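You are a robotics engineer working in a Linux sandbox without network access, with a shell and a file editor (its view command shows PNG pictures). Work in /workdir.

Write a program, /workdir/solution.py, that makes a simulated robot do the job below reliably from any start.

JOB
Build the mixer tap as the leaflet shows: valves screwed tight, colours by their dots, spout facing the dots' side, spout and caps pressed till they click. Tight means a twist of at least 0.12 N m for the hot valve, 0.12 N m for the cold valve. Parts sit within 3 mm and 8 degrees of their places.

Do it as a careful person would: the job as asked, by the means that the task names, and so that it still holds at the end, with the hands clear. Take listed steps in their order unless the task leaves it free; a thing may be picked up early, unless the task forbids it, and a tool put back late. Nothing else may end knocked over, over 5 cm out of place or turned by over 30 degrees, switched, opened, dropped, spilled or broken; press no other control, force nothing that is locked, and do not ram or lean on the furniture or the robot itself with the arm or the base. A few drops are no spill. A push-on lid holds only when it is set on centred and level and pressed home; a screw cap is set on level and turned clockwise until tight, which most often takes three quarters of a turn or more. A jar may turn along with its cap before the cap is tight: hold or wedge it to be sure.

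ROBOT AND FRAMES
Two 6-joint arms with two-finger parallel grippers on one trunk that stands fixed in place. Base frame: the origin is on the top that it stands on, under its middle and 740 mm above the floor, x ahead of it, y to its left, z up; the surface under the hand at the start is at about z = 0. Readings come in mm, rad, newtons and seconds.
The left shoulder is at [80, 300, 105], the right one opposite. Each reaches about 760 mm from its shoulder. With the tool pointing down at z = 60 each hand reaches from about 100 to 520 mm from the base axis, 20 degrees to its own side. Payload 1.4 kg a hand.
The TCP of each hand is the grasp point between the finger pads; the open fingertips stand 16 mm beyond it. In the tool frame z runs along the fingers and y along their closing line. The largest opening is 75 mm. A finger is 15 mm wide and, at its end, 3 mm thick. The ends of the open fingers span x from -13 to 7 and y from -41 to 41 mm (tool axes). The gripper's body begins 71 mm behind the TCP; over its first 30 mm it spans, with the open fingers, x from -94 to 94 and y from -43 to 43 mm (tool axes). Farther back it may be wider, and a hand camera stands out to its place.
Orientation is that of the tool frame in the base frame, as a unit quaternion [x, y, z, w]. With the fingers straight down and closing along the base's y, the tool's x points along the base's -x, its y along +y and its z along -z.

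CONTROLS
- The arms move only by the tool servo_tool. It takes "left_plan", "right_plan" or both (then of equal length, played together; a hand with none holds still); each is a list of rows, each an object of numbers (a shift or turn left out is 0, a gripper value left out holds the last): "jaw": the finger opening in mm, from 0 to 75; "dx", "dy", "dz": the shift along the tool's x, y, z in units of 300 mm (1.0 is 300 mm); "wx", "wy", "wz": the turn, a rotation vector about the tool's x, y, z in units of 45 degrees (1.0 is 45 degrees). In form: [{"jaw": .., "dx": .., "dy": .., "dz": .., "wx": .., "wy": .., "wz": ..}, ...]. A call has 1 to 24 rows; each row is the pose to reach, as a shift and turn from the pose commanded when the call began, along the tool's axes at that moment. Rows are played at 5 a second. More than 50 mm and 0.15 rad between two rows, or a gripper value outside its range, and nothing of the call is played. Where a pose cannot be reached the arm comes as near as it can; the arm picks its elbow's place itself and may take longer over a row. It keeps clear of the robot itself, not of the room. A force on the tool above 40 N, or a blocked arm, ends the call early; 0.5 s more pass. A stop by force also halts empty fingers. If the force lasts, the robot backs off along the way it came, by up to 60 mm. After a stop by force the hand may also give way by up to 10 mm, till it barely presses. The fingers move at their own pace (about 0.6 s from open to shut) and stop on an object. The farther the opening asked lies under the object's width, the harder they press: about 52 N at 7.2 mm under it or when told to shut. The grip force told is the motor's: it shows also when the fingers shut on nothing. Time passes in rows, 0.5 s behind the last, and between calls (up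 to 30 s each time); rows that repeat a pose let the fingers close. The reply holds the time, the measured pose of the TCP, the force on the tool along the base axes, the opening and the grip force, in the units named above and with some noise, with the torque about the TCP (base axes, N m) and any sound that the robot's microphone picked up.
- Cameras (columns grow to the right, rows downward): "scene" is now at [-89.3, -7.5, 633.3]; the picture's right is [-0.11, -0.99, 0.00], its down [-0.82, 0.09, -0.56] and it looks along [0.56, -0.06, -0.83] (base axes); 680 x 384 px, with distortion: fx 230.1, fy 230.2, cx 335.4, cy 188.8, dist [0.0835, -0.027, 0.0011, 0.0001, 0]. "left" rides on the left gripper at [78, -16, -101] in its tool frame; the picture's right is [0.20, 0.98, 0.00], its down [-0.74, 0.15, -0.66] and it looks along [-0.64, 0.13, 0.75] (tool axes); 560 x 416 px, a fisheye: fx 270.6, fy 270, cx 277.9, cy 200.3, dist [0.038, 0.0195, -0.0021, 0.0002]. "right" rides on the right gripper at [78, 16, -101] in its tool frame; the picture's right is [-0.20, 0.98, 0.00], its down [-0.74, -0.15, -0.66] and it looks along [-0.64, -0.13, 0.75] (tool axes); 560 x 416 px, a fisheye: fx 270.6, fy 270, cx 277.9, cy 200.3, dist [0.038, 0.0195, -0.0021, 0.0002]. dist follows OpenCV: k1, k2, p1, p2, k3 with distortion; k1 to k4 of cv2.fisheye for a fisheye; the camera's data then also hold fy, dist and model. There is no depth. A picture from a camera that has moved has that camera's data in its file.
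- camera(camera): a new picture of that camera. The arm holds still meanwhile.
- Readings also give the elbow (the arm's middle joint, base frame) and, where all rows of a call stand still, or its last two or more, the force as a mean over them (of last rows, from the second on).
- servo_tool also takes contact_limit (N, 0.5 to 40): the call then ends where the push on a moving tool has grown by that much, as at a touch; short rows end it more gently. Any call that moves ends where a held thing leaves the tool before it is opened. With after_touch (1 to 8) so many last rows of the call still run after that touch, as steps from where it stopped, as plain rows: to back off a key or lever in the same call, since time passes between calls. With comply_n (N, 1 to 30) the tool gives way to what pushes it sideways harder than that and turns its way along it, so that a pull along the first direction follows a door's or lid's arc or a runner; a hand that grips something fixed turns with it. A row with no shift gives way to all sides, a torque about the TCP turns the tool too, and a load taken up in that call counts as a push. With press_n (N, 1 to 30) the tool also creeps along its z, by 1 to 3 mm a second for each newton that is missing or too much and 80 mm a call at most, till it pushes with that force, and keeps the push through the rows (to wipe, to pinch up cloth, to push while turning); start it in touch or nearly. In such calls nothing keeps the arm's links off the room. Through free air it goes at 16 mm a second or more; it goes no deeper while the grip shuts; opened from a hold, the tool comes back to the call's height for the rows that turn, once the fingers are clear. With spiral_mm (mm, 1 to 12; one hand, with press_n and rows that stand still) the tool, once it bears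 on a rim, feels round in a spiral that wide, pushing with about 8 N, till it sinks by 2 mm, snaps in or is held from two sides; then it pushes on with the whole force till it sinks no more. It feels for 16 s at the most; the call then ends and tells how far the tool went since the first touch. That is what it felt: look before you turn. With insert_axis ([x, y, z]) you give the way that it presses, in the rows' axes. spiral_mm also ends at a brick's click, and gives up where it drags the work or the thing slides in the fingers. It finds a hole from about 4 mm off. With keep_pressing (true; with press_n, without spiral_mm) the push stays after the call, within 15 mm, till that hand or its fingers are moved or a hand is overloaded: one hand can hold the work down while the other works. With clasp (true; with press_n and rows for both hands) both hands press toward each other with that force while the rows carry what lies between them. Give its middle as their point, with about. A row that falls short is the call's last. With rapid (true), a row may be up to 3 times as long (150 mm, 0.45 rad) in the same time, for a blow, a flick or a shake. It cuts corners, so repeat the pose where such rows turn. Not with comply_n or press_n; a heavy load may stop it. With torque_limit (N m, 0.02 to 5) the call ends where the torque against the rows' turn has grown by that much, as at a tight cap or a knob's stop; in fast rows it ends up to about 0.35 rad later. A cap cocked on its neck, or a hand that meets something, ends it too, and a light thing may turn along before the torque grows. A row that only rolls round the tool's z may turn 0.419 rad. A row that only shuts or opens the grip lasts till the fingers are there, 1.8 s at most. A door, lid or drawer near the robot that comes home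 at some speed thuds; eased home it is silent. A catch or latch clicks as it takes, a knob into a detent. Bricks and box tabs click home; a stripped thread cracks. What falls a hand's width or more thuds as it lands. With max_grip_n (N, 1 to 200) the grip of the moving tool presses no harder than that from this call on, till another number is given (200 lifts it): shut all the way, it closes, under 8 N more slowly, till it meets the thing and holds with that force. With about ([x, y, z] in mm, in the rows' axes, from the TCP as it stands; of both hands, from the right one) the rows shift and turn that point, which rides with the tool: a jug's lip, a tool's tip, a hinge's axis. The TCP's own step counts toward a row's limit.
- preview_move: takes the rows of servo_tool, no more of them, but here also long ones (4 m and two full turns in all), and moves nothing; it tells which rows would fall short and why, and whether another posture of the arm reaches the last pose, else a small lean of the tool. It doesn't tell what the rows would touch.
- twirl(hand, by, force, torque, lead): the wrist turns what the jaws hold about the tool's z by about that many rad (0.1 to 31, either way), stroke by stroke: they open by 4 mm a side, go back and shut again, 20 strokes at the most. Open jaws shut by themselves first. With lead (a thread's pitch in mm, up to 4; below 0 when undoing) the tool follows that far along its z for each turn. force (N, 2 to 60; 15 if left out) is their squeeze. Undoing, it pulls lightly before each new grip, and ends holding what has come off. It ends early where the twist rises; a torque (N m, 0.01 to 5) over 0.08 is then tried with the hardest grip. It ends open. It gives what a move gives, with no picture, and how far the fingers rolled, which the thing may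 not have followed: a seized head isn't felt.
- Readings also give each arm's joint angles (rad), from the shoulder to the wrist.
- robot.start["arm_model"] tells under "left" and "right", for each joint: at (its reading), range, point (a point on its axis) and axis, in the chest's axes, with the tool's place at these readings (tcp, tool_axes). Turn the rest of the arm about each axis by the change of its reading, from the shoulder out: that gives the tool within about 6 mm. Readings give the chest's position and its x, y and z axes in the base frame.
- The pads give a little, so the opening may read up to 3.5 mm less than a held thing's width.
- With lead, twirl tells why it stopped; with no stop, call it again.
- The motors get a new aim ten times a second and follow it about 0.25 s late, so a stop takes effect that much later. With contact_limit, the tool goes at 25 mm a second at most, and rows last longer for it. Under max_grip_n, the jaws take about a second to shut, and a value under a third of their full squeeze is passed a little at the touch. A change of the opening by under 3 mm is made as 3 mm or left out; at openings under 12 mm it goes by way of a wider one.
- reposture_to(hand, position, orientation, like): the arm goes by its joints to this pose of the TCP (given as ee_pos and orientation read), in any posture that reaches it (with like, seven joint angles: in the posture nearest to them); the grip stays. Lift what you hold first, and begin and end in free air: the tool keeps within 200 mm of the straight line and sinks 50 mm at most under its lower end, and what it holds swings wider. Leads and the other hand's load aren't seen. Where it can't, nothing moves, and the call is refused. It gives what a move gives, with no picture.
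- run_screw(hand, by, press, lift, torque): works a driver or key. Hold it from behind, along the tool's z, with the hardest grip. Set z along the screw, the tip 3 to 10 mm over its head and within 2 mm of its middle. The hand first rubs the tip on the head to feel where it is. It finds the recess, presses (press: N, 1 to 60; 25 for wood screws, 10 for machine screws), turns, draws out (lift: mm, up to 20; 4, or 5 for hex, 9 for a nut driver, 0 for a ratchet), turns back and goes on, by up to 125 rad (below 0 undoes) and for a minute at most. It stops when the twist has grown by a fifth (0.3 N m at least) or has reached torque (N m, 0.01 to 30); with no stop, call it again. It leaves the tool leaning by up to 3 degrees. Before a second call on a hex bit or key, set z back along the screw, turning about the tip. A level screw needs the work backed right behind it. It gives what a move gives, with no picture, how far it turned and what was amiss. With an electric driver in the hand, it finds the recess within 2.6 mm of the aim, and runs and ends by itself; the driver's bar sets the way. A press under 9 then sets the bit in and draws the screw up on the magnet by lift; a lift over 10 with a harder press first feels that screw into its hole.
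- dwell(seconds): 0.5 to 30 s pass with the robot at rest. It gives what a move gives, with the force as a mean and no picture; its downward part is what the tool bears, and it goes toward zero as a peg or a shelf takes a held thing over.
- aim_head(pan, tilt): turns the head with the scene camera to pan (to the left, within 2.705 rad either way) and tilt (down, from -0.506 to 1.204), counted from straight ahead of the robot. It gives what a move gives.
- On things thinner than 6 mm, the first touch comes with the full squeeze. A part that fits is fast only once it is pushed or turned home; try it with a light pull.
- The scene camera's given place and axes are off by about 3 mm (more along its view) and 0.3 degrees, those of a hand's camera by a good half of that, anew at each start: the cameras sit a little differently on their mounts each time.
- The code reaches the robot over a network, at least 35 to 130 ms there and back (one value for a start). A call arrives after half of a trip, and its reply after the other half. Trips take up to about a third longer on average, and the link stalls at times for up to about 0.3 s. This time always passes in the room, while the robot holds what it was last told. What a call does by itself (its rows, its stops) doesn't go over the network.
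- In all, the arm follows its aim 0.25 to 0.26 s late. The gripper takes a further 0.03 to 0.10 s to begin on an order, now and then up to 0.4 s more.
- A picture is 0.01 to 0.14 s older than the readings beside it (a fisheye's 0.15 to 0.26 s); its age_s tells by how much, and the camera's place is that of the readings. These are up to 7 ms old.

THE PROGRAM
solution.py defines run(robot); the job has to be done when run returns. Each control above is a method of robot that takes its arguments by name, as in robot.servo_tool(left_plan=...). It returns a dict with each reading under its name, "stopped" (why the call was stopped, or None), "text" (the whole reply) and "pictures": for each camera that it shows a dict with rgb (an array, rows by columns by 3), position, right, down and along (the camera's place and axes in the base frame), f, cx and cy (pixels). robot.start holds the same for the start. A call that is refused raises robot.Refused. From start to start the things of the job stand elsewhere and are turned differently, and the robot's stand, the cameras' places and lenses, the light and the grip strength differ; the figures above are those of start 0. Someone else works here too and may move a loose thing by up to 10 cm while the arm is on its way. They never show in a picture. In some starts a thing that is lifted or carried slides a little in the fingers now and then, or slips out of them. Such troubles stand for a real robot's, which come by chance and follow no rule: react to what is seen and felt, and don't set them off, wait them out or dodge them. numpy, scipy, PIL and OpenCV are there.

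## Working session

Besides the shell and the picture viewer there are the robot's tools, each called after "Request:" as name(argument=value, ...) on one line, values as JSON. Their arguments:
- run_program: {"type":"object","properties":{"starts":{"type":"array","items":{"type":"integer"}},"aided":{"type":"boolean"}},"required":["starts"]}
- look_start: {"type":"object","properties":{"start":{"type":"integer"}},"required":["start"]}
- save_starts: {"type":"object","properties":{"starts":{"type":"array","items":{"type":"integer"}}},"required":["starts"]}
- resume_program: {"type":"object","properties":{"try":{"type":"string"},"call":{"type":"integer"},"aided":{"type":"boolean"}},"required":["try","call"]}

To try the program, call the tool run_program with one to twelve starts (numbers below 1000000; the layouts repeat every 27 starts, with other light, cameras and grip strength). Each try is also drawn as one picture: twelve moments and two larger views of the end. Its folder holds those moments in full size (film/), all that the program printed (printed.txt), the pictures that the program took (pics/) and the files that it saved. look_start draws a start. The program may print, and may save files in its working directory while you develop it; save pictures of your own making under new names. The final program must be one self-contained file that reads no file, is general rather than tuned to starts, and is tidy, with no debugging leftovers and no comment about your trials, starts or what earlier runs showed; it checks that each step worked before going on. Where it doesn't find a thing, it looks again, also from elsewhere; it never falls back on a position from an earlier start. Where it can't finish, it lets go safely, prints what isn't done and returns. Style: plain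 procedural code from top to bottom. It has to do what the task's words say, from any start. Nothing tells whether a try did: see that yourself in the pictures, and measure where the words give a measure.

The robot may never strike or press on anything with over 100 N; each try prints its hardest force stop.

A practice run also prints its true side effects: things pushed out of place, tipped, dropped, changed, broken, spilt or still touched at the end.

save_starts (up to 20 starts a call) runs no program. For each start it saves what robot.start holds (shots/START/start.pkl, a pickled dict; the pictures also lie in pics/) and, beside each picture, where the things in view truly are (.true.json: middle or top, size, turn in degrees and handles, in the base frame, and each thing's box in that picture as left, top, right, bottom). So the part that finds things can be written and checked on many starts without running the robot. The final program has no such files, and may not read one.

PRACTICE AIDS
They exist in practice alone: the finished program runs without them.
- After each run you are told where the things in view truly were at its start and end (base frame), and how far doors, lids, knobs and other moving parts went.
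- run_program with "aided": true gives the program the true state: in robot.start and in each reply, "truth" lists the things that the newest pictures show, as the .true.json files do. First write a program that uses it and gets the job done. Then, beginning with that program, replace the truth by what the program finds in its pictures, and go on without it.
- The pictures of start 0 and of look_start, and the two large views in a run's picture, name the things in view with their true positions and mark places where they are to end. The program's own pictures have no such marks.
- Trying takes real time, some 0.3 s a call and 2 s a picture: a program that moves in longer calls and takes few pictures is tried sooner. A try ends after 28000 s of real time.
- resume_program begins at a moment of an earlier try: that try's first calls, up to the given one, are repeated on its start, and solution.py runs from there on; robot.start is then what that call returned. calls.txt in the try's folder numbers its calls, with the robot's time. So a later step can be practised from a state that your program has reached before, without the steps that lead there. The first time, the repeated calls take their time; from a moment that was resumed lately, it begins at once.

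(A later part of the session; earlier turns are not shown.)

```bash
cd /workdir; cat src/e_picture.py src/f_search.py
```

```text
# ------------------------------------------------------------------ pictures

MIDDLE = np.array([330.0, 0.0, 0.0])


def project(picture, P):
    """Pixels of points given in the base frame."""
    x, y, z = np.moveaxis((P - picture["eye"]) @ picture["axes"], -1, 0)
    k = picture["dist"]
    if picture["model"] == "fisheye":
        r = np.hypot(x, y) + 1e-9
        angle = np.arctan2(r, z)
        a2 = np.minimum(angle, 1.5) ** 2
        scale = angle * (1 + a2 * (k[0] + a2 * (k[1] + a2 * (k[2] + a2 * k[3])))) / r
        u, v = x * scale, y * scale
    else:
        x, y = x / np.maximum(z, 1), y / np.maximum(z, 1)
        r2 = np.minimum(x * x + y * y, 3.5)
        scale = 1 + r2 * (k[0] + r2 * (k[1] + r2 * k[4]))
        u = x * scale + 2 * k[2] * x * y + k[3] * (r2 + 2 * x * x)
        v = y * scale + k[2] * (r2 + 2 * y * y) + 2 * k[3] * x * y
    return np.stack([picture["cx"] + picture["f"] * u, picture["cy"] + picture["fy"] * v], -1)


def sample(image, uv, how=cv2.INTER_LINEAR):
    """The image's values at these pixels; zero outside it."""
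    flat = np.clip(uv, -50, 2000).reshape(-1, 2).astype(np.float32)
    values = cv2.remap(image, np.resize(flat, (len(flat) // 1024 + 1, 1024, 2)), None, how)
    return values.reshape((-1,) + image.shape[2:])[:len(flat)].reshape(uv.shape[:-1] + image.shape[2:])


def usable(picture, uv):
    return sample(picture["open"], uv, cv2.INTER_NEAREST) > 0


def hidden(eye, P, solids, start=2.5):
    """Which points have a solid between them and the eye."""
    span = length(eye - P)
    rays, hit = unit(eye - P), np.zeros(len(P), bool)
    for shape in solids:
        size = length(shape[1] + shape[3] * FLAT)
        t = ((shape[0] - P) * rays).sum(-1)
        k = np.nonzero(~hit & (length(P + t[:, None] * rays - shape[0]) < size) & (t > -size))[0]
        t = np.maximum(t[k] - size, start)
        for _ in range(14):
            if not len(k):
                break
            gap = solid_distance(shape, P[k] + t[:, None] * rays[k])
            hit[k[(gap < 0.05) & (t < span[k])]] = True
            going = (gap >= 0.05) & (gap < 3 * size)
            k, t = k[going], (t + 1.1 * gap + 0.3)[going]
    return hit


def cover_up(picture, balls):
    """Takes the hull of these balls out of the picture's usable area."""
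    spokes = unit(np.array([(x, y, z) for x in (-1, 0, 1) for y in (-1, 0, 1) for z in (-1, 0, 1)]))
    P = (balls[:, None, :3] + balls[:, None, 3:] * spokes).reshape(-1, 3)
    P = P[unit(P - picture["eye"]) @ picture["axes"][:, 2] > 0.2]
    if len(P) > 2:
        cv2.fillConvexPoly(picture["open"], cv2.convexHull(np.round(project(picture, P)).astype(np.int32)), 0)


def cover_tool(picture, hand, tool, margin, body):
    """Takes a hand's fingers, and so many balls of its body, out of the picture's usable area."""
    balls, count = tool_balls(hand, opening(hand)) + [0, 0, 0, margin], len(FINGER)
    balls[:, :3] = tool[0] + balls[:, :3] @ tool[1].T
    for group in (balls[:count], balls[count:2 * count], balls[2 * count:2 * count + body]):
        cover_up(picture, group)


def place_camera(picture):
    """Sets a hand camera's place from the newest calibration."""
    if picture["camera"] in SIDE:
        picture["eye"], picture["axes"] = true_camera(picture["camera"], picture["q"])


def ramp(values, low, high):
    return np.clip((values - low) / (high - low), 0, 1)


def stuff_maps(picture, level, warm, red):
    """How much each pixel looks like each material, from 0 to 1. Brightness counts against the table nearby."""
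    small, spread = level[::4, ::4], picture["f"] * 12 / max(picture["eye"][2], 150)
    grey = (np.abs(cv2.blur(warm, (5, 5))) < 0.03)[::4, ::4] & (picture["open"][::4, ::4] > 0)
    shade = np.ones_like(small)
    for low, high in ((0.5, 1.8), (0.7, 1.35), (0.8, 1.2)):
        weight = (grey & (small > low * shade) & (small < high * shade)).astype(np.float32)
        shade = (cv2.GaussianBlur(weight * small, (0, 0), spread) + 0.004 * shade) / (cv2.GaussianBlur(weight, (0, 0), spread) + 0.004)
    bright = level / cv2.resize(shade, level.shape[::-1])
    light, dark, plain = ramp(bright, 1.12, 1.35), ramp(bright, 0.5, 0.3), ramp(np.abs(warm), 0.13, 0.08)
    ruddy = ramp(red - 0.55 * warm, 0.02, 0.1) * ramp(red, 0.12, 0.25)
    return dict(table=ramp(np.abs(warm), 0.07, 0.035) * (1 - light) * (1 - dark), metal=np.maximum(light, 0.6 * dark) * plain,
                dark=dark, paper=ramp(bright, 1.2, 1.5) * plain, wood=ramp(warm, 0.06, 0.11) * ramp(warm, 0.3, 0.22), red=ruddy,
                brass=ramp(warm, 0.12, 0.24) * (1 - ruddy), blue=ramp(warm, -0.04, -0.13))


def table_colour(picture, rgb):
    """The colour of the bare table: the largest cool and evenly tinted share of what lies in its plane."""
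    P = np.stack(np.meshgrid(np.arange(-50, 800, 11.0), np.arange(-700, 700, 11.0), 0), -1).reshape(-1, 3)
    P = P[usable(picture, project(picture, P)) & (length(P - (WORLD["board"] or (MIDDLE,))[0]) < 450)]
    P = P[~hidden(picture["eye"], P, table_solids())]
    colours = sample(cv2.blur(rgb, (5, 5)), project(picture, P)) if len(P) > 30 else rgb[picture["open"] > 0]
    colours = colours[colours.sum(1) >= np.percentile(colours.sum(1), 15)] + 1
    tint = (colours[:, 0] - colours[:, 2]) / colours.sum(1)
    cool = np.percentile(tint, 25)
    for _ in range(3):
        bare = np.abs(tint - cool) <= max(0.018, np.abs(tint - cool).min())
        cool = np.median(tint[bare])
    return np.median(colours[bare], 0)


def develop(camera, data):
    """A picture with the table's colour turned to (1, 1, 1), and the robot masked out or listed as solids in the way."""
    given = np.array(data["position"], float), turn(turn_vector(np.array([data["right"], data["down"], data["along"]]).T))
    picture = dict(data, camera=camera, eye=given[0], axes=given[1], solids=[])
    rgb = data["rgb"].astype(np.float32)
    picture["open"] = np.zeros(rgb.shape[:2], np.uint8)
    picture["open"][2:-2, 2:-2] = 1
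    if camera in SIDE:
        rows, columns = np.indices(rgb.shape[:2])
        picture["open"][np.hypot(columns - data["cx"], rows - data["cy"]) > 292] = 0
        picture["q"] = joints(camera)
        if ARM[camera]["held"]:
            picture["solids"] = moved(hand_solids(camera), tool_pose(camera))
        else:
            cover_tool(picture, camera, chain(given, inverse(ARM[camera]["mount"])), 1.5, 21)
        place_camera(picture)
    for hand in set(SIDE) - {camera}:
        if ARM[hand]["held"]:
            picture["solids"] += arm_solids(hand, joints(hand))
            continue
        tool, arm = arm_balls(hand, joints(hand))
        links = np.c_[np.vstack([arm_foot(hand) + 30 * UP, arm]), np.r_[45, ARM_RADII]]
        for i in range(len(links) - 1):
            cover_up(picture, links[i:i + 2])
        cover_tool(picture, hand, tool, 10, 99)
    image = cv2.GaussianBlur(rgb / table_colour(picture, rgb), (0, 0), 0.7)
    total = image.sum(2) + 0.35
    warm, red = (image[..., 0] - image[..., 2]) / total, (image[..., 0] - image[..., 1]) / total
    picture.update(image=image, warm=warm, red=red)
    picture["stuff"] = stuff_maps(picture, image.mean(2), warm, red)
    return picture


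def photograph(camera):
    return develop(camera, call("camera", camera=camera)["pictures"][camera])


def note_mounts(start):
    for hand in SIDE:
        data = start["pictures"][hand]
        axes = turn(turn_vector(np.array([data["right"], data["down"], data["along"]]).T))
        ARM[hand]["mount"] = np.array([77.7, -16.1 * SIDE[hand], -101.0]), read_pose(hand)[1].T @ axes


# ------------------------------------------------------------------ coarse search by material

def patch(xs, ys, z):
    return np.stack(np.meshgrid(xs, ys, float(z)), -1).reshape(-1, 3)


def circle(radius, z, count, first=0.0):
    a = first + np.linspace(0, 2 * np.pi, count, endpoint=False)
    return np.c_[radius * np.cos(a), radius * np.sin(a), np.full(count, float(z))]


def frame(half_x, half_y, count):
    return np.vstack([patch(np.linspace(-half_x, half_x, count), [-half_y, half_y], 0),
                      patch([-half_x, half_x], [-half_y / 2, half_y / 2], 0)])


def on_leaflet(xs, heights):
    return np.vstack([patch(xs, [-96.5 + 0.505 * z], z) for z in heights])


# Groups of (material, weight, points) about a thing's middle. A lying valve points its stem along x.
PATTERNS = {
    "board": [("wood", 0.4, np.vstack([patch([-128, -105, -45, -15, 15, 45, 105, 128], [-46], 15),
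                                       patch(np.linspace(-128, 128, 6), [47], 15), patch([-126, 126], [-20, 20], 15)])),
              ("table", 0.3, frame(146, 66, 7)), ("red", 0.15, circle(3, 15, 3) + [-75, -41, 0]),
              ("blue", 0.15, circle(3, 15, 3) + [75, -41, 0])],
    "leaflet": [("paper", 0.5, on_leaflet(np.linspace(-202, 202, 11), [6])), ("paper", 0.15, on_leaflet([-204, 204], [50, 110, 170])),
                ("table", 0.25, patch(np.linspace(-200, 200, 9), [-104], 0)), ("table", 0.1, on_leaflet([-219, 219], [6, 30]))],
    "block": [("wood", 0.65, np.vstack([patch([-68, -40, -13, 13, 40, 68], [-23, 23], 26), patch([-66, 0, 66], [0], 26)])),
              ("table", 0.35, frame(89, 44, 5))],
    "stand": [("wood", 0.3, patch([-28, 0, 28], [-24, 24], 26)), ("wood", 0.2, patch([-14, 14], [-55, -75, -101], 7)),
              ("wood", 0.1, np.array([[0, -90, 26], [0, -90, 50]])), ("table", -0.15, SPOUT_LINE[1:-1:2].round() + 7 * UP),
              ("table", 0.25, np.vstack([patch([-49, 49], [-15, 15], 0), patch([-32, 32], [-65, -100], 0), patch([0], [44, -120], 0)]))],
    "cover": [("dark", 0.45, circle(3.5, 26, 5)), ("dark", -0.25, circle(11, 24, 8)), ("table", -0.15, circle(11, 24, 8)),
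              ("table", 0.15, circle(29, 10, 12))],
    "handle": [("metal", 0.6, np.vstack([circle(r, 10, 4) for r in (8, 15, 21, 25)])),
               ("table", 0.3, np.vstack([circle(r, 10, 4, np.pi / 4) for r in (23, 29)])), ("table", 0.1, circle(38, 10, 8))],
}
for side, colour in (("hot", "red"), ("cold", "blue")):
    PATTERNS[side + " cap"] = [(colour, 0.65, circle(4, 10, 5)), ("table", 0.35, circle(19, 6, 8))]
    PATTERNS[side + " valve"] = [
        ("brass", 0.35, np.vstack([patch([-26, -20], [-5, 0, 5], 14), patch([-13, -6], [-8, 0, 8], 13)])),
        (colour, 0.25, patch([4, 8], [-2, 2], 11)), (colour, 0.05, patch([-31], [-3, 3], 16)), ("brass", 0.1, patch([17, 24, 31], [0], 8)),
        ("brass", -0.25, np.vstack([patch([-27, -8], [-19, 19], 12), patch([8, 24], [-13, 13], 9), patch([-45], [0], 12)]))]
SEARCH_TURNS = {"board": (360, 4), "handle": (90, 10), "hot valve": (360, 10), "cold valve": (360, 10)}


def cover_solids(picture, solids, grown=3.0):
    """The picture without the areas where these solids show."""
    picture = dict(picture, open=picture["open"].copy())
    for centre, half, R, radius in solids:
        corners = np.vstack([patch([-half[0], half[0]], [-half[1], half[1]], z) for z in (-half[2], half[2])])
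        P = centre + (corners[:, None] + circle(radius, 0, 8)).reshape(-1, 3) @ R.T
        cover_up(picture, np.c_[P, np.full(len(P), grown)])
    return picture


def evidence(pictures, P, material):
    """From 1 where the points show this material to -1 where they don't; about 0 where no picture sees them."""
    total, seen = 0, 0
    for picture in pictures:
        uv = project(picture, P)
        known = usable(picture, uv)
        total, seen = total + known * (2 * sample(picture["stuff"][material], uv) - 1), seen + known
    return np.where(seen > 0, total / np.maximum(seen, 1), 0 if material == "table" else -0.3).astype(np.float32)


def on_table(P, margin):
    if WORLD["edges"] is None:
        return np.ones(P.shape[:-1], bool)
    xy = ((P - WORLD["board"][0]) @ WORLD["board"][1])[..., :2]
    return ((xy > WORLD["edges"][0] + margin) & (xy < WORLD["edges"][1] - margin)).all(-1)


def table_edge(pictures, outward):
    """How far from the board the table's colour ends in one of the board's directions."""
    origin, axes = WORLD["board"]
    distances = np.arange(150, 900, 6.0)
    P = origin + (distances[:, None, None] * outward + np.arange(-330, 450, 10.0)[:, None] * np.abs(outward[[1, 0, 2]])) @ axes.T
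    votes = 0
    for picture in pictures:
        uv = project(picture, P)
        bare = sample(cv2.blur(picture["warm"], (5, 5)), uv) < 0.022
        votes = votes + (usable(picture, uv) * np.where(bare, 1, -1)).sum(1)
    return distances[np.argmax(np.cumsum(votes + 0.01))] + 3


def locate(pictures, name, centre, extent, step, yaws=None, count=1):
    """The best places of a pattern within a square of the table, as pairs of score and pose."""
    pattern = PATTERNS[name]
    yaws = np.radians(np.arange(0, *SEARCH_TURNS.get(name, (1, 1)))) if yaws is None else yaws
    inner = int(extent / step)
    pad = int(max(length(points[:, :2]).max() for _, _, points in pattern) / step) + 2
    ticks = np.arange(-inner - pad, inner + pad + 1) * step
    grid = np.stack(np.meshgrid(centre[0] + ticks, centre[1] + ticks, 0, indexing="ij"), -1)[:, :, 0]
    layers = {(material, z) for material, _, points in pattern for z in points[:, 2]}
    maps = {(material, z): evidence(pictures, grid + z * UP, material) for material, z in layers}
    size = 2 * inner + 1
    best, best_yaw = np.full((size, size), -9, np.float32), np.zeros((size, size))
    for yaw in yaws:
        score = np.zeros((size, size), np.float32)
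        for material, weight, points in pattern:
            cells = np.round((points @ rot(2, yaw).T)[:, :2] / step).astype(int) + pad
            score += weight / len(points) * sum(maps[material, z][i:i + size, j:j + size] for (i, j), z in zip(cells, points[:, 2]))
        best_yaw[score > best] = yaw
        best = np.maximum(best, score)
    best, found = cv2.GaussianBlur(best, (0, 0), 0.7), []
    best[~on_table(grid[pad:-pad, pad:-pad], 10)] = -9
    for _ in range(count):
        i, j = np.unravel_index(best.argmax(), best.shape)
        found.append((float(best[i, j]), (grid[i + pad, j + pad], rot(2, best_yaw[i, j]))))
        cv2.circle(best, (int(j), int(i)), int(20 / step), -9, -1)
    return found
```

```bash
cd /workdir; cat src/g_outline.py src/j_find.py
```

```text
# ------------------------------------------------------------------ outlines

# An outline is a table of rows: point, tangent, outward direction, and the kind of step the picture shows there.
PLAIN, WARM, RED, BLUE, DARK = range(5)
COLOUR = {"hot": RED, "cold": BLUE, None: PLAIN}
# The share of an outline that has to lie on edges, and the distance over the error across and along a view.
LEAST_SHARE = {"valve": 0.36, "cover": 0.38, "handle": 0.45, "cap": 0.6, "spout": 0.36, "block": 0.5, "stand": 0.45}
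SHARPNESS = np.array([700.0, 700.0, 100.0])
# Profiles of the round parts: pairs of height and radius, from the foot up.
PROFILES = {
    "foot": [(0, 0), (0, 7.4), (1.8, 8.75)],
    "seal": [(2, 8.9), (5.2, 8.9)],
    "thread": [(5.5, 8.75), (18.5, 8.75)],
    "nut": [(19, 8.75), (19, 12.5), (21, 12.5), (34, 11.8), (34, 6.5)],
    "collar": [(34.5, 6.5), (45.8, 6.5), (45.8, 3)],
    "stem": [(46.5, 3), (68.5, 3), (70, 2), (70, 0)],
    "cover": [(0, 0), (0, 18.3), (16, 18.3), (22, 15.5), (26, 9.5), (26, 6.8)],
    "hub": [(0, 0), (0, 11), (17, 11), (17, 4.2)],
    "spoke": [(13, 3.6), (23, 5), (27, 4.8), (28.5, 3.5), (28.5, 0)],
    "cap": [(0, 0), (0, 9.3), (9.8, 9.3), (12.3, 5), (12.3, 0)],
    "spigot": [(0, 0), (0, 10), (17.5, 10)],
    "bulb": [(18, 10), (18, 15.9), (27, 15.9), (34.5, 9)],
    "outlet": [(77, 0), (77, 10.8), (94, 10.8), (94, 9)],
}


def outline(P, tangent, outward, kind):
    return np.column_stack([P, np.broadcast_to(tangent, P.shape), np.broadcast_to(outward, P.shape), np.full(len(P), kind)])


def straight(a, b, outward, kind, gap):
    count = max(1, int(length(b - a) / gap + 0.5))
    return outline(a + (np.arange(count)[:, None] + 0.5) / count * (b - a), unit(b - a), outward, kind)


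def ring(centre, radius, kind, gap=2.5):
    outward = circle(1, 0, max(10, int(2 * np.pi * radius / gap)))
    return outline(centre + radius * outward, np.cross(UP, outward), outward, kind)


def border(eye, z, radius, way, kind):
    """Where a colour ends round a cylinder, upward or downward, on the side that faces the eye."""
    rows = ring(z * UP, radius, kind, 1.6)
    rows = rows[(unit(eye - rows[:, :3]) * rows[:, 6:9]).sum(1) > 0.25]
    rows[:, 6:9] = way * UP
    return rows


def box_outline(eye, centre, half, kind):
    rows, axis = [], np.eye(3)
    for i, j, k in ((0, 1, 2), (1, 2, 0), (2, 0, 1)):
        for a, b in ((1, 1), (1, -1), (-1, 1), (-1, -1)):
            if (a * (eye - centre)[i] > half[i]) != (b * (eye - centre)[j] > half[j]):
                middle = centre + a * half[i] * axis[i] + b * half[j] * axis[j]
                rows.append(straight(middle - half[k] * axis[k], middle + half[k] * axis[k], a * axis[i] + b * axis[j], kind, 5))
    return np.vstack(rows)


def lathe(eye, profile, kind, pose=(np.zeros(3), np.eye(3)), gap=1.6):
    """The contour of a round body as seen from the eye."""
    eye = (eye - pose[0]) @ pose[1]
    profile, rows = np.array(profile, float), [np.zeros((0, 10))]
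    normals = unit(np.diff(profile, axis=0) * [1, -1])
    for (z, r), (z2, r2), (out, up) in zip(profile, profile[1:], normals):
        cosine = (r * out - up * (eye[2] - z)) / (out * np.hypot(*eye[:2]) + 1e-9)
        for angle in np.arctan2(eye[1], eye[0]) + np.arccos([cosine] if abs(cosine) < 1 else []) * np.array([[1], [-1]]):
            for way in rot(2, angle)[:, :, 0]:
                rows.append(straight(r * way + z * UP, r2 * way + z2 * UP, out * way + up * UP, kind, gap))
    for (z, r), below, above in zip(profile[1:], normals, normals[1:]):
        edge = ring(z * UP, r, kind, gap)
        faces = [normal[0] * edge[:, 6:9] + normal[1] * UP for normal in (below, above)]
        facing = [((eye - edge[:, :3]) * face).sum(1) > 0 for face in faces]
        edge[:, 6:9] = faces[0] + faces[1]
        rows.append(edge[(facing[0] != facing[1]) & (below[0] * above[1] > below[1] * above[0])])
    rows = np.vstack(rows)
    return np.c_[pose[0] + rows[:, :3] @ pose[1].T, rows[:, 3:6] @ pose[1].T, rows[:, 6:9] @ pose[1].T, rows[:, 9]]


def outline_of(kind, side, eye):
    """What a thing shows of its edges, in its own frame, to an eye given in that frame."""
    if kind == "board":
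        rows = [box_outline(eye, 7.5 * UP, [134.5, 54.4, 7.5], WARM)]
        rows += [ring(np.array([x, -40.8, 15]), 9.85, colour) for x, colour in ((-75, RED), (75, BLUE))]
        rows += [ring(screw, 3.85, PLAIN) for screw in patch([-122.2, 122.2], [-42, 42], 15.5)]
        rows += [ring(np.array([x, 0, SOCKET_TOP]), r, PLAIN, 3.5) for x in SOCKET_X.values() for r in (19.05, 9.7 if x else 10.5)]
    elif kind == "block":
        rows = [box_outline(eye, 13 * UP, [75, 30, 13], WARM)] + [ring(np.array([x, 0, 26]), 10.5, DARK) for x in BLOCK_HOLES]
    elif kind == "stand":
        rows = [box_outline(eye, centre, half, WARM) for centre, half, _, _ in SOLIDS["stand"][:2]]
        rows += [lathe(eye, [(8, 8), (80, 8)], WARM, (SPOUT_ARC[-1] * FLAT, np.eye(3)), 4)]
    elif kind == "valve":
        rows = [lathe(eye, PROFILES[name], WARM) for name in ("foot", "thread", "nut", "stem")]
        rows += [lathe(eye, PROFILES[name], COLOUR[side]) for name in ("seal", "collar")]
        rows += [border(eye, z, r, way, COLOUR[side]) for z, r, way in ((2, 8.9, -1), (5.2, 8.9, 1), (34, 6.5, -1))]
    elif kind == "handle":
        rows = [lathe(eye, PROFILES["spoke"], PLAIN, (8.5 * UP, rot(2, a) @ rot(1, np.pi / 2))) for a in YAWS[::6]]
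        rows += [lathe(eye, PROFILES["hub"], PLAIN), ring(17 * UP, 4.2, DARK, 1.6)]
    elif kind == "spout":
        line = np.vstack([SPOUT_LINE[:1], SPOUT_ARC, SPOUT_LINE[-1:] + 18 * UP])
        rows = [lathe(eye, [(0, 9), (length(b - a), 9)], PLAIN, (a, turn_onto(UP, b - a)), 3) for a, b in zip(line, line[1:])]
        rows += [lathe(eye, PROFILES["spigot"], WARM, gap=1.2), lathe(eye, PROFILES["bulb"], PLAIN)]
        rows += [lathe(eye, PROFILES["outlet"], PLAIN, (SPOUT_ARC[-1] * FLAT, np.eye(3)))]
    elif kind == "cover":
        rows = [lathe(eye, PROFILES["cover"], PLAIN), ring(26 * UP, 6.8, DARK, 0.8)]
    else:
        rows = [lathe(eye, PROFILES["cap"], COLOUR[side], gap=1.2)]
    return np.vstack(rows)


def edge_response(picture, uv, normal, kind, width=0.6):
    """The strength of the step across each outline point, where it is of the kind expected."""
    inner, outer = (sample(picture["image"], uv + sign * width * normal, cv2.INTER_CUBIC) for sign in (-1, 1))
    step = length(inner - outer)
    a, b = uv - (width + 1.4) * normal, uv + (width + 1.4) * normal
    warm, red = (sample(picture[name], a) - sample(picture[name], b) for name in ("warm", "red"))
    gate = np.select([kind == WARM, kind == RED, kind == BLUE, kind == DARK],
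                     [warm / 0.08, red / 0.1, -warm / 0.1, (outer - inner).sum(-1) / (step + 1e-6)], 1.0)
    return step * np.clip(gate, 0, 1) * usable(picture, a) * usable(picture, b)


def visible_outline(picture, kind, side, pose, others):
    """Points, pixels, outward normals in the picture and kinds of those outline points that the camera can see."""
    rows = outline_of(kind, side, (picture["eye"] - pose[0]) @ pose[1])
    P = pose[0] + rows[:, :3] @ pose[1].T
    uv = project(picture, P)
    along, outward = (project(picture, P + 0.05 * rows[:, i:i + 3] @ pose[1].T) - uv for i in (3, 6))
    normal = unit(along[:, ::-1] * [-1, 1])
    normal *= np.where((normal * outward).sum(1) < 0, -1, 1)[:, None]
    seen = usable(picture, uv + 2 * normal) & usable(picture, uv - 2 * normal) & (length(along) > 0.01)
    core = [(c, np.maximum(half - 0.5, 0), R, max(r - 1.6, 0)) for c, half, R, r in moved(SOLIDS[kind], pose)]
    seen[seen] = ~hidden(picture["eye"], P[seen], core + others + picture["solids"])
    return P[seen], uv[seen], normal[seen], rows[seen, 9]


def nudged(pose, change):
    return pose[0] + change[:3], turn(change[3:]) @ pose[1]


def carried(cov, arm):
    """A covariance of shifts and turns about one point, told about a point this far from it."""
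    spread = np.block([[np.eye(3), -np.cross(np.eye(3), arm)], [np.zeros((3, 3)), np.eye(3)]])
    return spread @ cov @ spread.T


def doubt(pose, pivot, shifts, turns, axes=np.eye(3)):
    """Covariance of a pose that may be shifted along, and turned about, axes through a pivot. Turns in degrees."""
    spread = np.kron(np.eye(2), axes) * np.r_[np.broadcast_to(shifts, 3), np.radians(np.broadcast_to(turns, 3))]
    return carried(spread @ spread.T, pose[0] - pivot)


def fit_outline(picture, kind, side, pose, cov, others, change=np.zeros(6), reaches=(6, 4, 2.5, 1.5, 1.5)):
    """Moves a pose, as far as its covariance allows, till the thing's outline lies on the picture's edges."""
    prior = np.linalg.inv(cov)
    for reach in reaches:
        now = nudged(pose, change)
        P, uv, normal, kinds = visible_outline(picture, kind, side, now, others)
        if len(P) < 8:
            return dict(pose=pose, support=0, share=0, strain=0, merit=-99)
        steps, i = np.arange(-reach - 0.5, reach + 0.6, 0.25), np.arange(len(P))
        response = edge_response(picture, uv[:, None] + steps[:, None] * normal[:, None], normal[:, None], kinds[:, None])
        inner = response[:, 1:-1]
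        peaks = inner * ((inner >= response[:, :-2]) & (inner > response[:, 2:]))
        j = (np.sqrt(peaks) * np.exp(-0.5 * (steps[1:-1] / reach) ** 2)).argmax(1)
        a, b, c = response[i, j], response[i, j + 1], response[i, j + 2]
        offset = steps[j + 1] + 0.125 * np.clip((a - c) / np.minimum(a - 2 * b + c, -1e-9), -1, 1)
        weight = ramp(peaks[i, j], 0.04, 0.19)
        slope = np.stack([((project(picture, P + 0.05 * e) - uv) * normal).sum(1) / 0.05 for e in np.eye(3)], 1)
        J = np.c_[slope, np.cross(P - now[0], slope)]
        step, scale = np.zeros(6), max(0.5, reach / 3.5)
        for _ in range(6):
            w = 0.25 * weight / (1 + ((offset - J @ step) / scale) ** 2) ** 1.5 / scale ** 2
            info = J.T @ (J * w[:, None])
            step = np.linalg.solve(info + prior, J.T @ (w * offset) - prior @ change)
        change = np.r_[change[:3] + step[:3], turn_vector(turn(step[3:]) @ turn(change[3:]))]
    support, strain = (weight * np.exp(-0.5 * ((offset - J @ step) / 0.7) ** 2)).sum(), change @ prior @ change
    return dict(pose=nudged(pose, change), change=change, info=info, cov=np.linalg.inv(info + prior), support=support,
                share=support / len(P), strain=strain, merit=support - 0.35 * len(P) - strain / 2)


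def seek_outline(picture, kind, side, pose, cov, others, reach, count=3):
    """Fits an outline from the few shifts in the picture, up to reach pixels, at which it lies best on edges."""
    P, uv, normal, kinds = visible_outline(picture, kind, side, pose, others)
    if len(P) < 8:
        return fit_outline(picture, kind, side, pose, cov, others)
    P, uv, normal, kinds = (values[::len(P) // 130 + 1] for values in (P, uv, normal, kinds))
    shifts = np.stack(np.meshgrid(*[np.arange(-reach, reach + 0.1, 2.0)] * 2), -1)
    response = np.minimum(edge_response(picture, uv + shifts[:, :, None], normal, kinds, 1.5), 0.5)
    score = (response @ np.where(kinds == PLAIN, 0.4, 1)).astype(np.float32)
    peaks = score >= cv2.dilate(score, np.ones((5, 5)))
    slope = np.stack([(project(picture, P + 0.05 * e) - uv) / 0.05 for e in np.eye(3)], -1)
    J = np.concatenate([slope, np.cross((P - pose[0])[:, None], slope)], -1).mean(0)
    gain = cov @ J.T @ np.linalg.inv(J @ cov @ J.T + np.eye(2))
    fits = [fit_outline(picture, kind, side, pose, cov, others, gain @ shift)
            for shift in shifts[peaks][np.argsort(-score[peaks])[:count]]]
    return max(fits, key=lambda fit: fit["merit"])


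def refine(picture, kind, side, pose, cov, blur, others, reach):
    """A pose and its covariance, bettered by a picture whose own errors have the covariance blur. None if it doesn't show."""
    way = pose[0] - picture["eye"]
    blur = blur + doubt(pose, pose[0], length(way) / SHARPNESS, 0.3, turn_onto(UP, way))
    fit = seek_outline(picture, kind, side, pose, cov + blur, others, reach)
    if fit["share"] < LEAST_SHARE[kind] or fit["support"] < 8 or fit["strain"] > 16:
        return None
    gain = cov @ np.linalg.inv(cov + blur)
    return dict(fit, pose=nudged(pose, gain @ fit["change"]), cov=cov - gain @ (cov + blur - fit["cov"]) @ gain.T)


# ------------------------------------------------------------------ finding the loose parts

MIDDLE_Z = {"valve": 35.0, "cover": 13.0, "handle": 8.5, "cap": 6.0, "spout": 60.0}
CLOSE = 310.0
VALVE_SECTION = np.array([(1, 8.75), (10, 8.75), (20, 12.5), (34, 10.7), (46, 6.5), (52, 3), (58, 3), (64, 3), (69, 3)])


def middle(kind, pose):
    return pose[0] + MIDDLE_Z[kind] * pose[1][:, 2]


def loose_parts(kind=None, side=None):
    return [part for part in WORLD["parts"] if part["pose"] and not part["seated"]
            and kind in (None, part["kind"]) and (side is None or part["side"] in (None, side))]


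def low_parts():
    return [part for part in loose_parts() if part["kind"] != "spout"]


def forget(part):
    WORLD["parts"] = [other for other in WORLD["parts"] if other is not part]


def lying_valve(place):
    """A valve at rest with its middle over a place: on the table, or leaning on a fixture under one end."""
    along, radius = VALVE_SECTION.T
    P = place[0] + (along - 35)[:, None] * place[1][:, 0] + 3 * UP
    low = [shape for shape in table_solids(*WORLD["parts"]) if shape[0][2] < 14]
    z = radius + np.max([(solid_distance(shape, P) < 0) * 2 * shape[0][2] for shape in low], 0)
    lines = [np.polyfit(along[[i, j]], z[[i, j]], 1) for i in range(3) for j in range(3, len(z))]
    line = max(lines, key=lambda line: np.polyval(line, 26))
    axes = place[1] @ rot(1, np.arccos(np.clip(line[0], -0.7, 0.7)))
    return place[0] + np.polyval(line, 35) * UP - 35 * axes[:, 2], axes


def valve_side(picture, pose):
    """Hot or cold by the colour of a valve's collar; None if neither shows."""
    P = pose[0] + np.vstack([circle(4.8, z, 8) for z in (38, 42, 46)]) @ pose[1].T
    red, blue = (evidence([picture], P, colour).mean() for colour in ("red", "blue"))
    return None if max(red, blue) < -0.55 else "hot" if red > blue else "cold"


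def in_view(picture, P, far):
    """Which points the picture shows from no farther than this and not at a flat angle."""
    way = picture["eye"] - P
    seen = usable(picture, project(picture, P)) & (length(way) < far) & (unit(way)[:, 2] > 0.25)
    seen[seen] = ~hidden(picture["eye"], P[seen], table_solids(*low_parts()) + POST + arm_mount(picture["camera"])[:1] + picture["solids"])
    return seen


def well_shown(picture, kind, pose, far):
    P = load_balls(kind, pose)[:, :3]
    return usable(picture, project(picture, P)).mean() > 0.7 and in_view(picture, P, far).mean() > 0.4


def guesses(picture):
    """Kinds, sides and poses of what may be parts in a picture."""
    solids = table_solids(*low_parts(), *(WORLD["fixtures"][name] for name in WORLD["fixtures"] if "wall" in name))
    bare = cover_solids(picture, solids + held_solids() + PLATES + POST[:2], 1.0)
    centre = (picture["eye"] + 130 * picture["axes"][:, 2]) * FLAT
    found = []
    if "block" in WORLD["fixtures"]:
        found += [("valve", None, chain(WORLD["fixtures"]["block"], (np.array([x, 0, HOLE_FLOOR]), np.eye(3)))) for x in BLOCK_HOLES]
    for name in ("hot valve", "cold valve", "handle", "cover", "hot cap", "cold cap"):
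        side, kind = name.split() if " " in name else (None, name)
        for score, place in locate([bare], name, centre, 330, 2.5, count=3 if side else 5):
            if score > 0.25 and kind == "valve":
                place = locate([bare], name, place[0], 6, 1, yaw_of(place[1]) + np.radians(np.arange(-12, 13, 2)))[0][1]
                found += [(kind, side, lying_valve((place[0], rot(2, aside) @ place[1]))) for aside in (-0.1, 0, 0.1)]
            elif score > 0.25:
                found.append((kind, side, place))
    return [guess for guess in found if well_shown(picture, guess[0], guess[2], 450)]


def has_bore(picture, pose):
    """Whether a cover's top shows as a dark hole with a lighter rim all round."""
    hole, rim = (sample(picture["image"], project(picture, pose[0] + circle(r, z, 12) @ pose[1].T)).mean(1) for r, z in ((3.5, 26), (9.5, 25)))
    return np.percentile(rim, 10) > 0.25 + 1.5 * np.percentile(hole, 70)


def recognise(picture):
    """The loose parts whose outlines a picture from a hand shows."""
    others, fits, found = table_solids(*low_parts()) + held_solids(), [], []
    for kind, side, pose in guesses(picture):
        fit = seek_outline(picture, kind, side, pose, doubt(pose, middle(kind, pose), [4, 4, 1], [1, 1, 5]), others, 6, 2)
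        if kind == "valve":
            side = valve_side(picture, fit["pose"])
        if (fit["share"] > LEAST_SHARE[kind] and fit["support"] > 22 and (kind != "valve" or side)
                and (kind != "cover" or has_bore(picture, fit["pose"]))):
            fits.append((kind, side, fit))
    for kind, side, fit in sorted(fits, key=lambda row: -row[2]["merit"] - {"valve": 30, "cover": 20}.get(row[0], 0)):
        centre = middle(kind, fit["pose"])
        if all(solid_distance(shape, centre) > 6 for part in found for shape in moved(SOLIDS[part["kind"]], part["pose"])):
            found.append(dict(kind=kind, side=side, pose=fit["pose"], seated=False, range=length(centre - picture["eye"])))
    return found


def nearest_turn(kind, pose, like):
    """Of the poses in which a part looks the same, the one turned most like another."""
    axes = pose[1] @ rot(2, SYMMETRY[kind])
    return pose[0], axes[np.argmax((axes * like[1]).sum((1, 2)))]


def note_parts(picture):
    """Brings what is known of the loose parts up to date."""
    shown = []
    for new in recognise(picture):
        centre = middle(new["kind"], new["pose"])
        same = [part for part in loose_parts(new["kind"], new["side"]) if length(middle(part["kind"], part["pose"]) - centre) < 25]
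        if not same:
            WORLD["parts"].append(new)
        elif new["range"] < max(same[0]["range"], 230):
            same[0].update(new, pose=nearest_turn(new["kind"], new["pose"], same[0]["pose"]))
        shown.append(same[0] if same else new)
    for part in low_parts():
        P = middle(part["kind"], part["pose"]) + circle(5, 0, 6)
        if not any(part is other for other in shown) and in_view(picture, P, 400).all() and evidence([picture], P, "table").mean() > 0.6:
            forget(part)
    corners = (WORLD["unseen"][:, None] + circle(30, 8, 4)).reshape(-1, 3)
    WORLD["unseen"] = WORLD["unseen"][~in_view(picture, corners, 360).reshape(-1, 4).all(1)]


def note_fixtures(picture):
    """Looks for the valve block till it has been measured once, and measures it and the spout's stand better."""
    fixtures, doubts = WORLD["fixtures"], WORLD["doubts"]
    if "block" not in doubts:
        find_fixture(without([picture], "board", "stand", "leaflet"), "block", YAWS[:7:6], 0.6)
    for name, pose in [(name, fixtures[name]) for name in ("block", "stand") if name in fixtures]:
        cov = doubts.get(name, doubt(pose, pose[0], [7, 7, 0.01], [0.01, 0.01, 1.5]))
        if length(pose[0] - picture["eye"]) < 520 and in_view(picture, pose[0] + circle(26, 30, 8), 520).mean() > 0.5:
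            blur = doubt(pose, picture["eye"], 1.5, 0.4)
            better = refine(picture, name, None, pose, cov, blur, table_solids(pose) + held_solids(), 16)
            if better:
                fixtures[name], doubts[name] = better["pose"], better["cov"]
    for part in loose_parts("spout"):
        if part["in_stand"]:
            part["pose"] = shifted(fixtures["stand"], HOLE_FLOOR * UP)


def take_note(picture):
    note_fixtures(picture)
    note_parts(picture)
    return picture


def look_at(target, near, far, *without):
    """A picture of a point from whichever free hand gets a view of it, or None."""
    for hand in sorted(SIDE, key=lambda hand: length(target - arm_foot(hand))):
        if ARM[hand]["calibrated"] and not ARM[hand]["held"] and park(OTHER[hand]):
            q, score = view_options(hand, target, near, far, *without)
            if any(travel(hand, q[k], 75) for k in np.argsort(-score)[:2]):
                return take_note(photograph(hand))
    return None


def inspect(part):
    """Looks at a part from close by, and forgets it if it isn't there."""
    target = middle(part["kind"], part["pose"])
    for near, far in ((150, 240), (200, CLOSE - 10)):
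        part["range"] = 999
        look_at(target, near, far, part)
        if part["range"] < CLOSE or not any(part is other for other in WORLD["parts"]):
            return
    forget(part)


def search_again(centre):
    """Counts the whole table as unseen, to be searched outward from a point."""
    cells = WORLD["cells"]
    free = np.min([solid_distance(shape, cells + 10 * UP) for shape in table_solids(*WORLD["parts"]) + POST], 0) > 0
    near = np.min([length(cells - arm_foot(hand)) for hand in SIDE], 0) < 800
    WORLD["unseen"] = cells[free & near][np.argsort(length(cells[free & near] - centre))]


def find_parts(kind, side, count):
    """Loose parts of a kind, each seen from close by. Searches the table till there are that many."""
    while True:
        sure = [part for part in loose_parts(kind, side) if part["range"] < CLOSE]
        unsure = [part for part in loose_parts(kind, side) if part["range"] >= CLOSE]
        if len(sure) >= count or not (unsure or len(WORLD["unseen"])):
            return sure
        if unsure:
            inspect(min(unsure, key=lambda part: part["range"]))
        else:
            cell, WORLD["unseen"] = WORLD["unseen"][0], WORLD["unseen"][1:]
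            if not look_at(cell, 240, 330):
                WORLD["unseen"] = WORLD["unseen"][length(WORLD["unseen"] - cell) > 75]


def survey_parts():
    """Calibrates both arms on the board, then finds every part. False if neither arm could be calibrated."""
    WORLD["parts"].append(dict(kind="spout", side=None, pose=shifted(WORLD["fixtures"]["stand"], HOLE_FLOOR * UP),
                               seated=False, in_stand=True, range=0))
    pictures = []
    for hand in SIDE:
        park(OTHER[hand])
        pictures += calibrate(hand)
    pictures = [picture for picture in pictures if ARM[picture["camera"]]["calibrated"]]
    search_again(WORLD["board"][0])
    for note in (place_camera, note_fixtures, note_parts):
        for picture in pictures:
            note(picture)
    if pictures:
        for kind, side in dict.fromkeys((kind, side if kind in ("valve", "cap") else None) for kind, side in STEPS):
            find_parts(kind, side, 2 if kind in ("cover", "handle") else 1)
    WORLD["clutter"] = 26.0
    return bool(pictures)
```

```bash
cd /workdir; grep -n "STOP" runs/044_start4/log.txt | head -12 | cut -c1-420; echo; grep -n "STOP" runs/044_start3/log.txt | cut -c1-420 | tail -6; echo; grep "STOP" runs/044_start11/log.txt | grep -v torque| head -6 | cut -c1-420; echo;  grep "STOP" runs/044_start2/log.txt | grep -v torque| head -4 | cut -c1-420; cat dbg.py | head -80
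```

```text
64: 205     STOP stopped in row 16 (right hand): the torque grew by the amount asked; the commanded pose is now the measured one 
65: 212     STOP stopped in row 2 (right hand): the torque grew by the amount asked; the commanded pose is now the measured one 
131: 352     STOP stopped in row 23 (right hand): the torque grew by the amount asked; the commanded pose is now the measured one 
132: 353     STOP stopped in row 2 (right hand): the torque grew by the amount asked; the commanded pose is now the measured one 
255: 578    STOP None ["left hand out of reach, approached as far as the arm can: row 10 (row 10: the arm would meet the robot's body; short by 10.0 mm and 0.105 rad)"]
263: 583    STOP None ["left hand out of reach, approached as far as the arm can: row 4 (row 4: the arm would meet the robot's body; short by 23.0 mm and 0.052 rad)"]
265: 586    STOP None ["left hand out of reach, approached as far as the arm can: row 1 (row 1: the arm would meet the robot's body; short by 9.0 mm and 0.0 rad)"]
272: 591    STOP None ["left hand out of reach, approached as far as the arm can: row 10 (row 10: the arm would meet the robot's body; short by 24.0 mm and 0.07 rad)"]
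273: 592    STOP None ["left hand out of reach, approached as far as the arm can: row 2 (row 2: the arm would meet the robot's body; short by 3.0 mm and 0.0 rad)"]
274: 593    STOP None ["left hand out of reach, approached as far as the arm can: row 1 (row 1: the arm would meet the robot's body; short by 4.0 mm and 0.0 rad)"]
275: 594    STOP None ["left hand out of reach, approached as far as the arm can: row 1 (row 1: the arm would meet the robot's body; short by 4.0 mm and 0.0 rad)"]
279: 595    STOP None ["left hand out of reach, approached as far as the arm can: row 1 (row 1: the arm would meet the robot's body; short by 17.0 mm and 0.105 rad)"]

61: 245     STOP stopped in row 13 (left hand): the torque grew by the amount asked; the commanded pose is now the measured one 
62: 246     STOP stopped in row 3 (left hand): the torque grew by the amount asked; the commanded pose is now the measured one 
104: 307     STOP None ["left hand out of reach, approached as far as the arm can: row 7 (row 7: the arm can't take that pose from this posture; short by 10.0 mm and 0.052 rad)"]

 397    STOP stopped in row 6 (left hand): the held thing left the tool; the commanded pose is now the measured one 
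 560     STOP stopped in row 4 (right hand): the held thing left the tool; the commanded pose is now the measured one 
 637    STOP None ["left hand out of reach, approached as far as the arm can: row 5 (row 5: the arm would meet the robot's body; short by 16.0 mm and 0.052 rad)"]
 638    STOP None ["left hand out of reach, approached as far as the arm can: row 1 (row 1: the arm would meet the robot's body; short by 32.0 mm and 0.105 rad)"]
 639    STOP None ["left hand out of reach, approached as far as the arm can: row 1 (row 1: the arm would meet the robot's body; short by 32.0 mm and 0.105 rad)"]
 640    STOP None ["left hand out of reach, approached as far as the arm can: row 1 (row 1: the arm would meet the robot's body; short by 31.0 mm and 0.105 rad)"]

 117    STOP None ["left hand out of reach, approached as far as the arm can: row 24 (row 24: the arm would meet the robot's body; short by 22.0 mm and 0.087 rad)"]
 118    STOP None ["left hand out of reach, approached as far as the arm can: row 1 (row 1: the arm would meet the robot's body; short by 30.0 mm and 0.105 rad)"]
 119    STOP None ["left hand out of reach, approached as far as the arm can: row 1 (row 1: the arm would meet the robot's body; short by 23.0 mm and 0.087 rad)"]
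 138    STOP None ["left hand out of reach, approached as far as the arm can: row 23 (row 23: the arm would meet the robot's body; short by 5.0 mm and 0.017 rad)"]
import pickle,time,traceback,os
np.set_printoptions(precision=1,suppress=True,linewidth=170)
KINDS={'valve cover':'cover','cross handle':'handle','hot valve':'valve','cold valve':'valve','index cap':'cap','spout':'spout'}
SHOTS=[]; TRUTH={'calls':0,'depth':0,'tag':[]}
def log(*a):
    with open('log.txt','a') as f: print('%4d'%TRUTH['calls'],' '*TRUTH['depth'],*a,file=f)
def state():
    return dict(now={k:v for k,v in NOW.items() if k not in('robot','pictures','heard','arm_model')},call=TRUTH['calls'],
        arm={h:dict(ARM[h],held=ARM[h]['held'] and dict(ARM[h]['held']),barred=list(ARM[h]['barred'])) for h in SIDE},world=dict(WORLD,fixtures=dict(WORLD['fixtures']),parts=[dict(p) for p in WORLD['parts']],board_views=[]))
_photograph=photograph
def photograph(camera):
    p=_photograph(camera); d=dict(NOW['pictures'][camera]); d['jpg']=cv2.imencode('.png',d.pop('rgb'))[1]
    with open('shots.pkl','ab') as f: pickle.dump(dict(state(),camera=camera,data=d,tag='/'.join(TRUTH['tag'])),f)
    return p
_call=call
def call(name,**k):
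    TRUTH['calls']+=1; r=_call(name,**k); t=r['text']
    if r['stopped'] or 'out of reach' in t: log('STOP',r['stopped'],[l[:200] for l in t.split('\n') if 'out of reach' in l] or (t[:200] if r['stopped']=='refused' else ''))
    if 'press_n' in k: log('PRESS',('spiral' if 'spiral_mm' in k else k['press_n']),where([h for h in SIDE if h+'_plan' in k][0]),[l[:200] for l in t.split('\n') if not l.startswith(('left','right','chest','head','t:','truth'))])
    for l in t.split('\n'):
        if any(w in l.lower() for w in('sound','click','thud','crack','heard')): log('SOUND',l[:200])
    return r
def brief(v):
        if 'blur' in v: return '[%.2f, %.3f, %.1f]'%(v['high'],v['yaw'],np.degrees(v['blur']))
        if 'share' in v and 'merit' in v: return 'fit %.2f/%d'%(v['share'],v['support'])
        if 'way' in v: return 'plan %s drag s%.1f g%.1f tool %s lean %d y_z %.2f shift %s'%(v['hand'],v['score'],v['gain'],v['tool'][0],np.degrees(np.arccos(-v['tool'][1][2,2])),v['tool'][1][2,1],v['way'][-1])
        if 'tool' in v: return 'plan %s w%d j%d s%.1f tool %s lean %d%s'%(v['hand'],v['width'],v['jaw'],v['score'],v['tool'][0],np.degrees(np.arccos(-v['tool'][1][2,2])),' spot %s'%v['spot'][0] if 'spot' in v else '')
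        if 'kind' in v: return '%s %s %s'%(v['side'] or '',v['kind'],brief(v['pose']))
        return 'pic' if 'camera' in v else 'dict'
    if isinstance(v,tuple) and len(v)==2 and isinstance(v[1],np.ndarray) and v[1].shape==(3,3): return '%s t%.0f'%(v[0],np.degrees(tilt_of(v[1])))
    if isinstance(v,(list,tuple)): return '['+', '.join(brief(x) for x in v[:6])+']'
    return '%.2f'%v if isinstance(v,float) else str(v)
def traced(name,enter=False,extra=None):
    fn=globals()[name]
    def w(*a,**k):
        s=' '.join(brief(x) for x in a)
        if enter: log(name,s)
        TRUTH['depth']+=1; TRUTH['tag'].append(name)
        try: r=fn(*a,**k)
        finally: TRUTH['depth']-=1; TRUTH['tag'].pop()
        log(name if enter else name+' '+s,'->',brief(r),extra(*a) if extra else ''); return r
    globals()[name]=w
_set_jaw=set_jaw
def set_jaw(hand,jaw,force=200):
    w=_set_jaw(hand,jaw,force)
    if jaw==0 and 'screw_down' not in TRUTH['tag']: log('grip %.1f'%w,where(hand))
    return w
def true_of(kind): return [(t['centre'],t['yaw'],t['tilt']) for t in NOW.get('truth',[]) if KINDS.get(t['name'])==kind]
def held_note(pic):
    h=ARM[pic['camera']]['held']; d=chain(inverse(h['gripped']),h['in_hand']); G=h['gripped'][1]
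    return 'shift %s turn %s'%(h['in_hand'][0]+h['in_hand'][1][:,2]*10-h['gripped'][0]-G[:,2]*10,np.degrees(G@turn_vector(d[1])))
def where(hand,*a):
    return 'at %s F %s w %.1f'%(tool_pose(hand)[0],np.array(NOW[hand+'_ft_force']),opening(hand))
for n in('mount','square_up','take_again','press_again','drag','pick_up','put_down','put_in_place','screw_down','inspect','feed'): traced(n,True)
for n in('survey_station','survey_parts','plan_for','refit','off_seat','stroke_plan','look_at'): traced(n)
traced('calibrate',extra=lambda h:(ARM[h]['calibrated'],np.degrees(ARM[h]['fix'][:6])))
def tnote(h):
    k=ARM[h]['held'] and ARM[h]['held']['kind']; b=WORLD['board']
    return ['%s y%d t%d'%(chain(inverse(b),(np.array(c),np.eye(3)))[0],(y-np.degrees(yaw_of(b[1]))+180)%360-180,t) for c,y,t in true_of(k or 'spout') if length((np.array(c)-tool_pose(h)[0])*FLAT)<70]
_watch=watch
def watch(h,p,m):
    r=_watch(h,p,m); log('watch ->',r,'eye %s'%chain(inverse(WORLD['board']),true_camera(OTHER[h],joints(OTHER[h])))[0].round()); return r
_observe=observe
def observe(h,camera,board,cov):
    r=_observe(h,camera,board,cov); l=chain(inverse(board),held_pose(h))
    log('observe','own' if h==camera else 'oth','->','None' if r is None else 'sd %.1f'%least_sure(r)[0],TRUTH['b'],'foot',l[0],'t%.1f y%.1f'%(np.degrees(tilt_of(l[1])),np.degrees(yaw_of(l[1]))),*tnote(h)); return r
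_measure_held=measure_held
def measure_held(h,pic,*a):
    g=ARM[h]['held']['in_hand']; r=_measure_held(h,pic,*a); n=ARM[h]['held']['in_hand']
    if 'feed' not in TRUTH['tag']: log('measure_held ->',r is not None,'shift',n[0]-g[0],'turn',np.degrees(turn_vector(n[1]@g[1].T)))
    return r
traced('lower',extra=where); traced('press_home',True,extra=where); traced('face_front',True,extra=lambda h,p:tnote(h))
_board_in=board_in
def board_in(pic):
    r=_board_in(pic); TRUTH['b']='b?' if r[0] is WORLD['board'] else 'b%.1f'%least_sure(carried(r[1],61*UP))[0]; return r
_send=send
def send(hand,*a,**k):
    r=_send(hand,*a,**k)
    if TRUTH['tag'][-1:]==['press_home'] and not NOW['clicked']: log('push',where(hand),'turn',np.degrees(turn_vector(read_pose(hand)[1]@ARM[hand]['aim'][1].T)) if ARM[hand]['aim'] else '')
```

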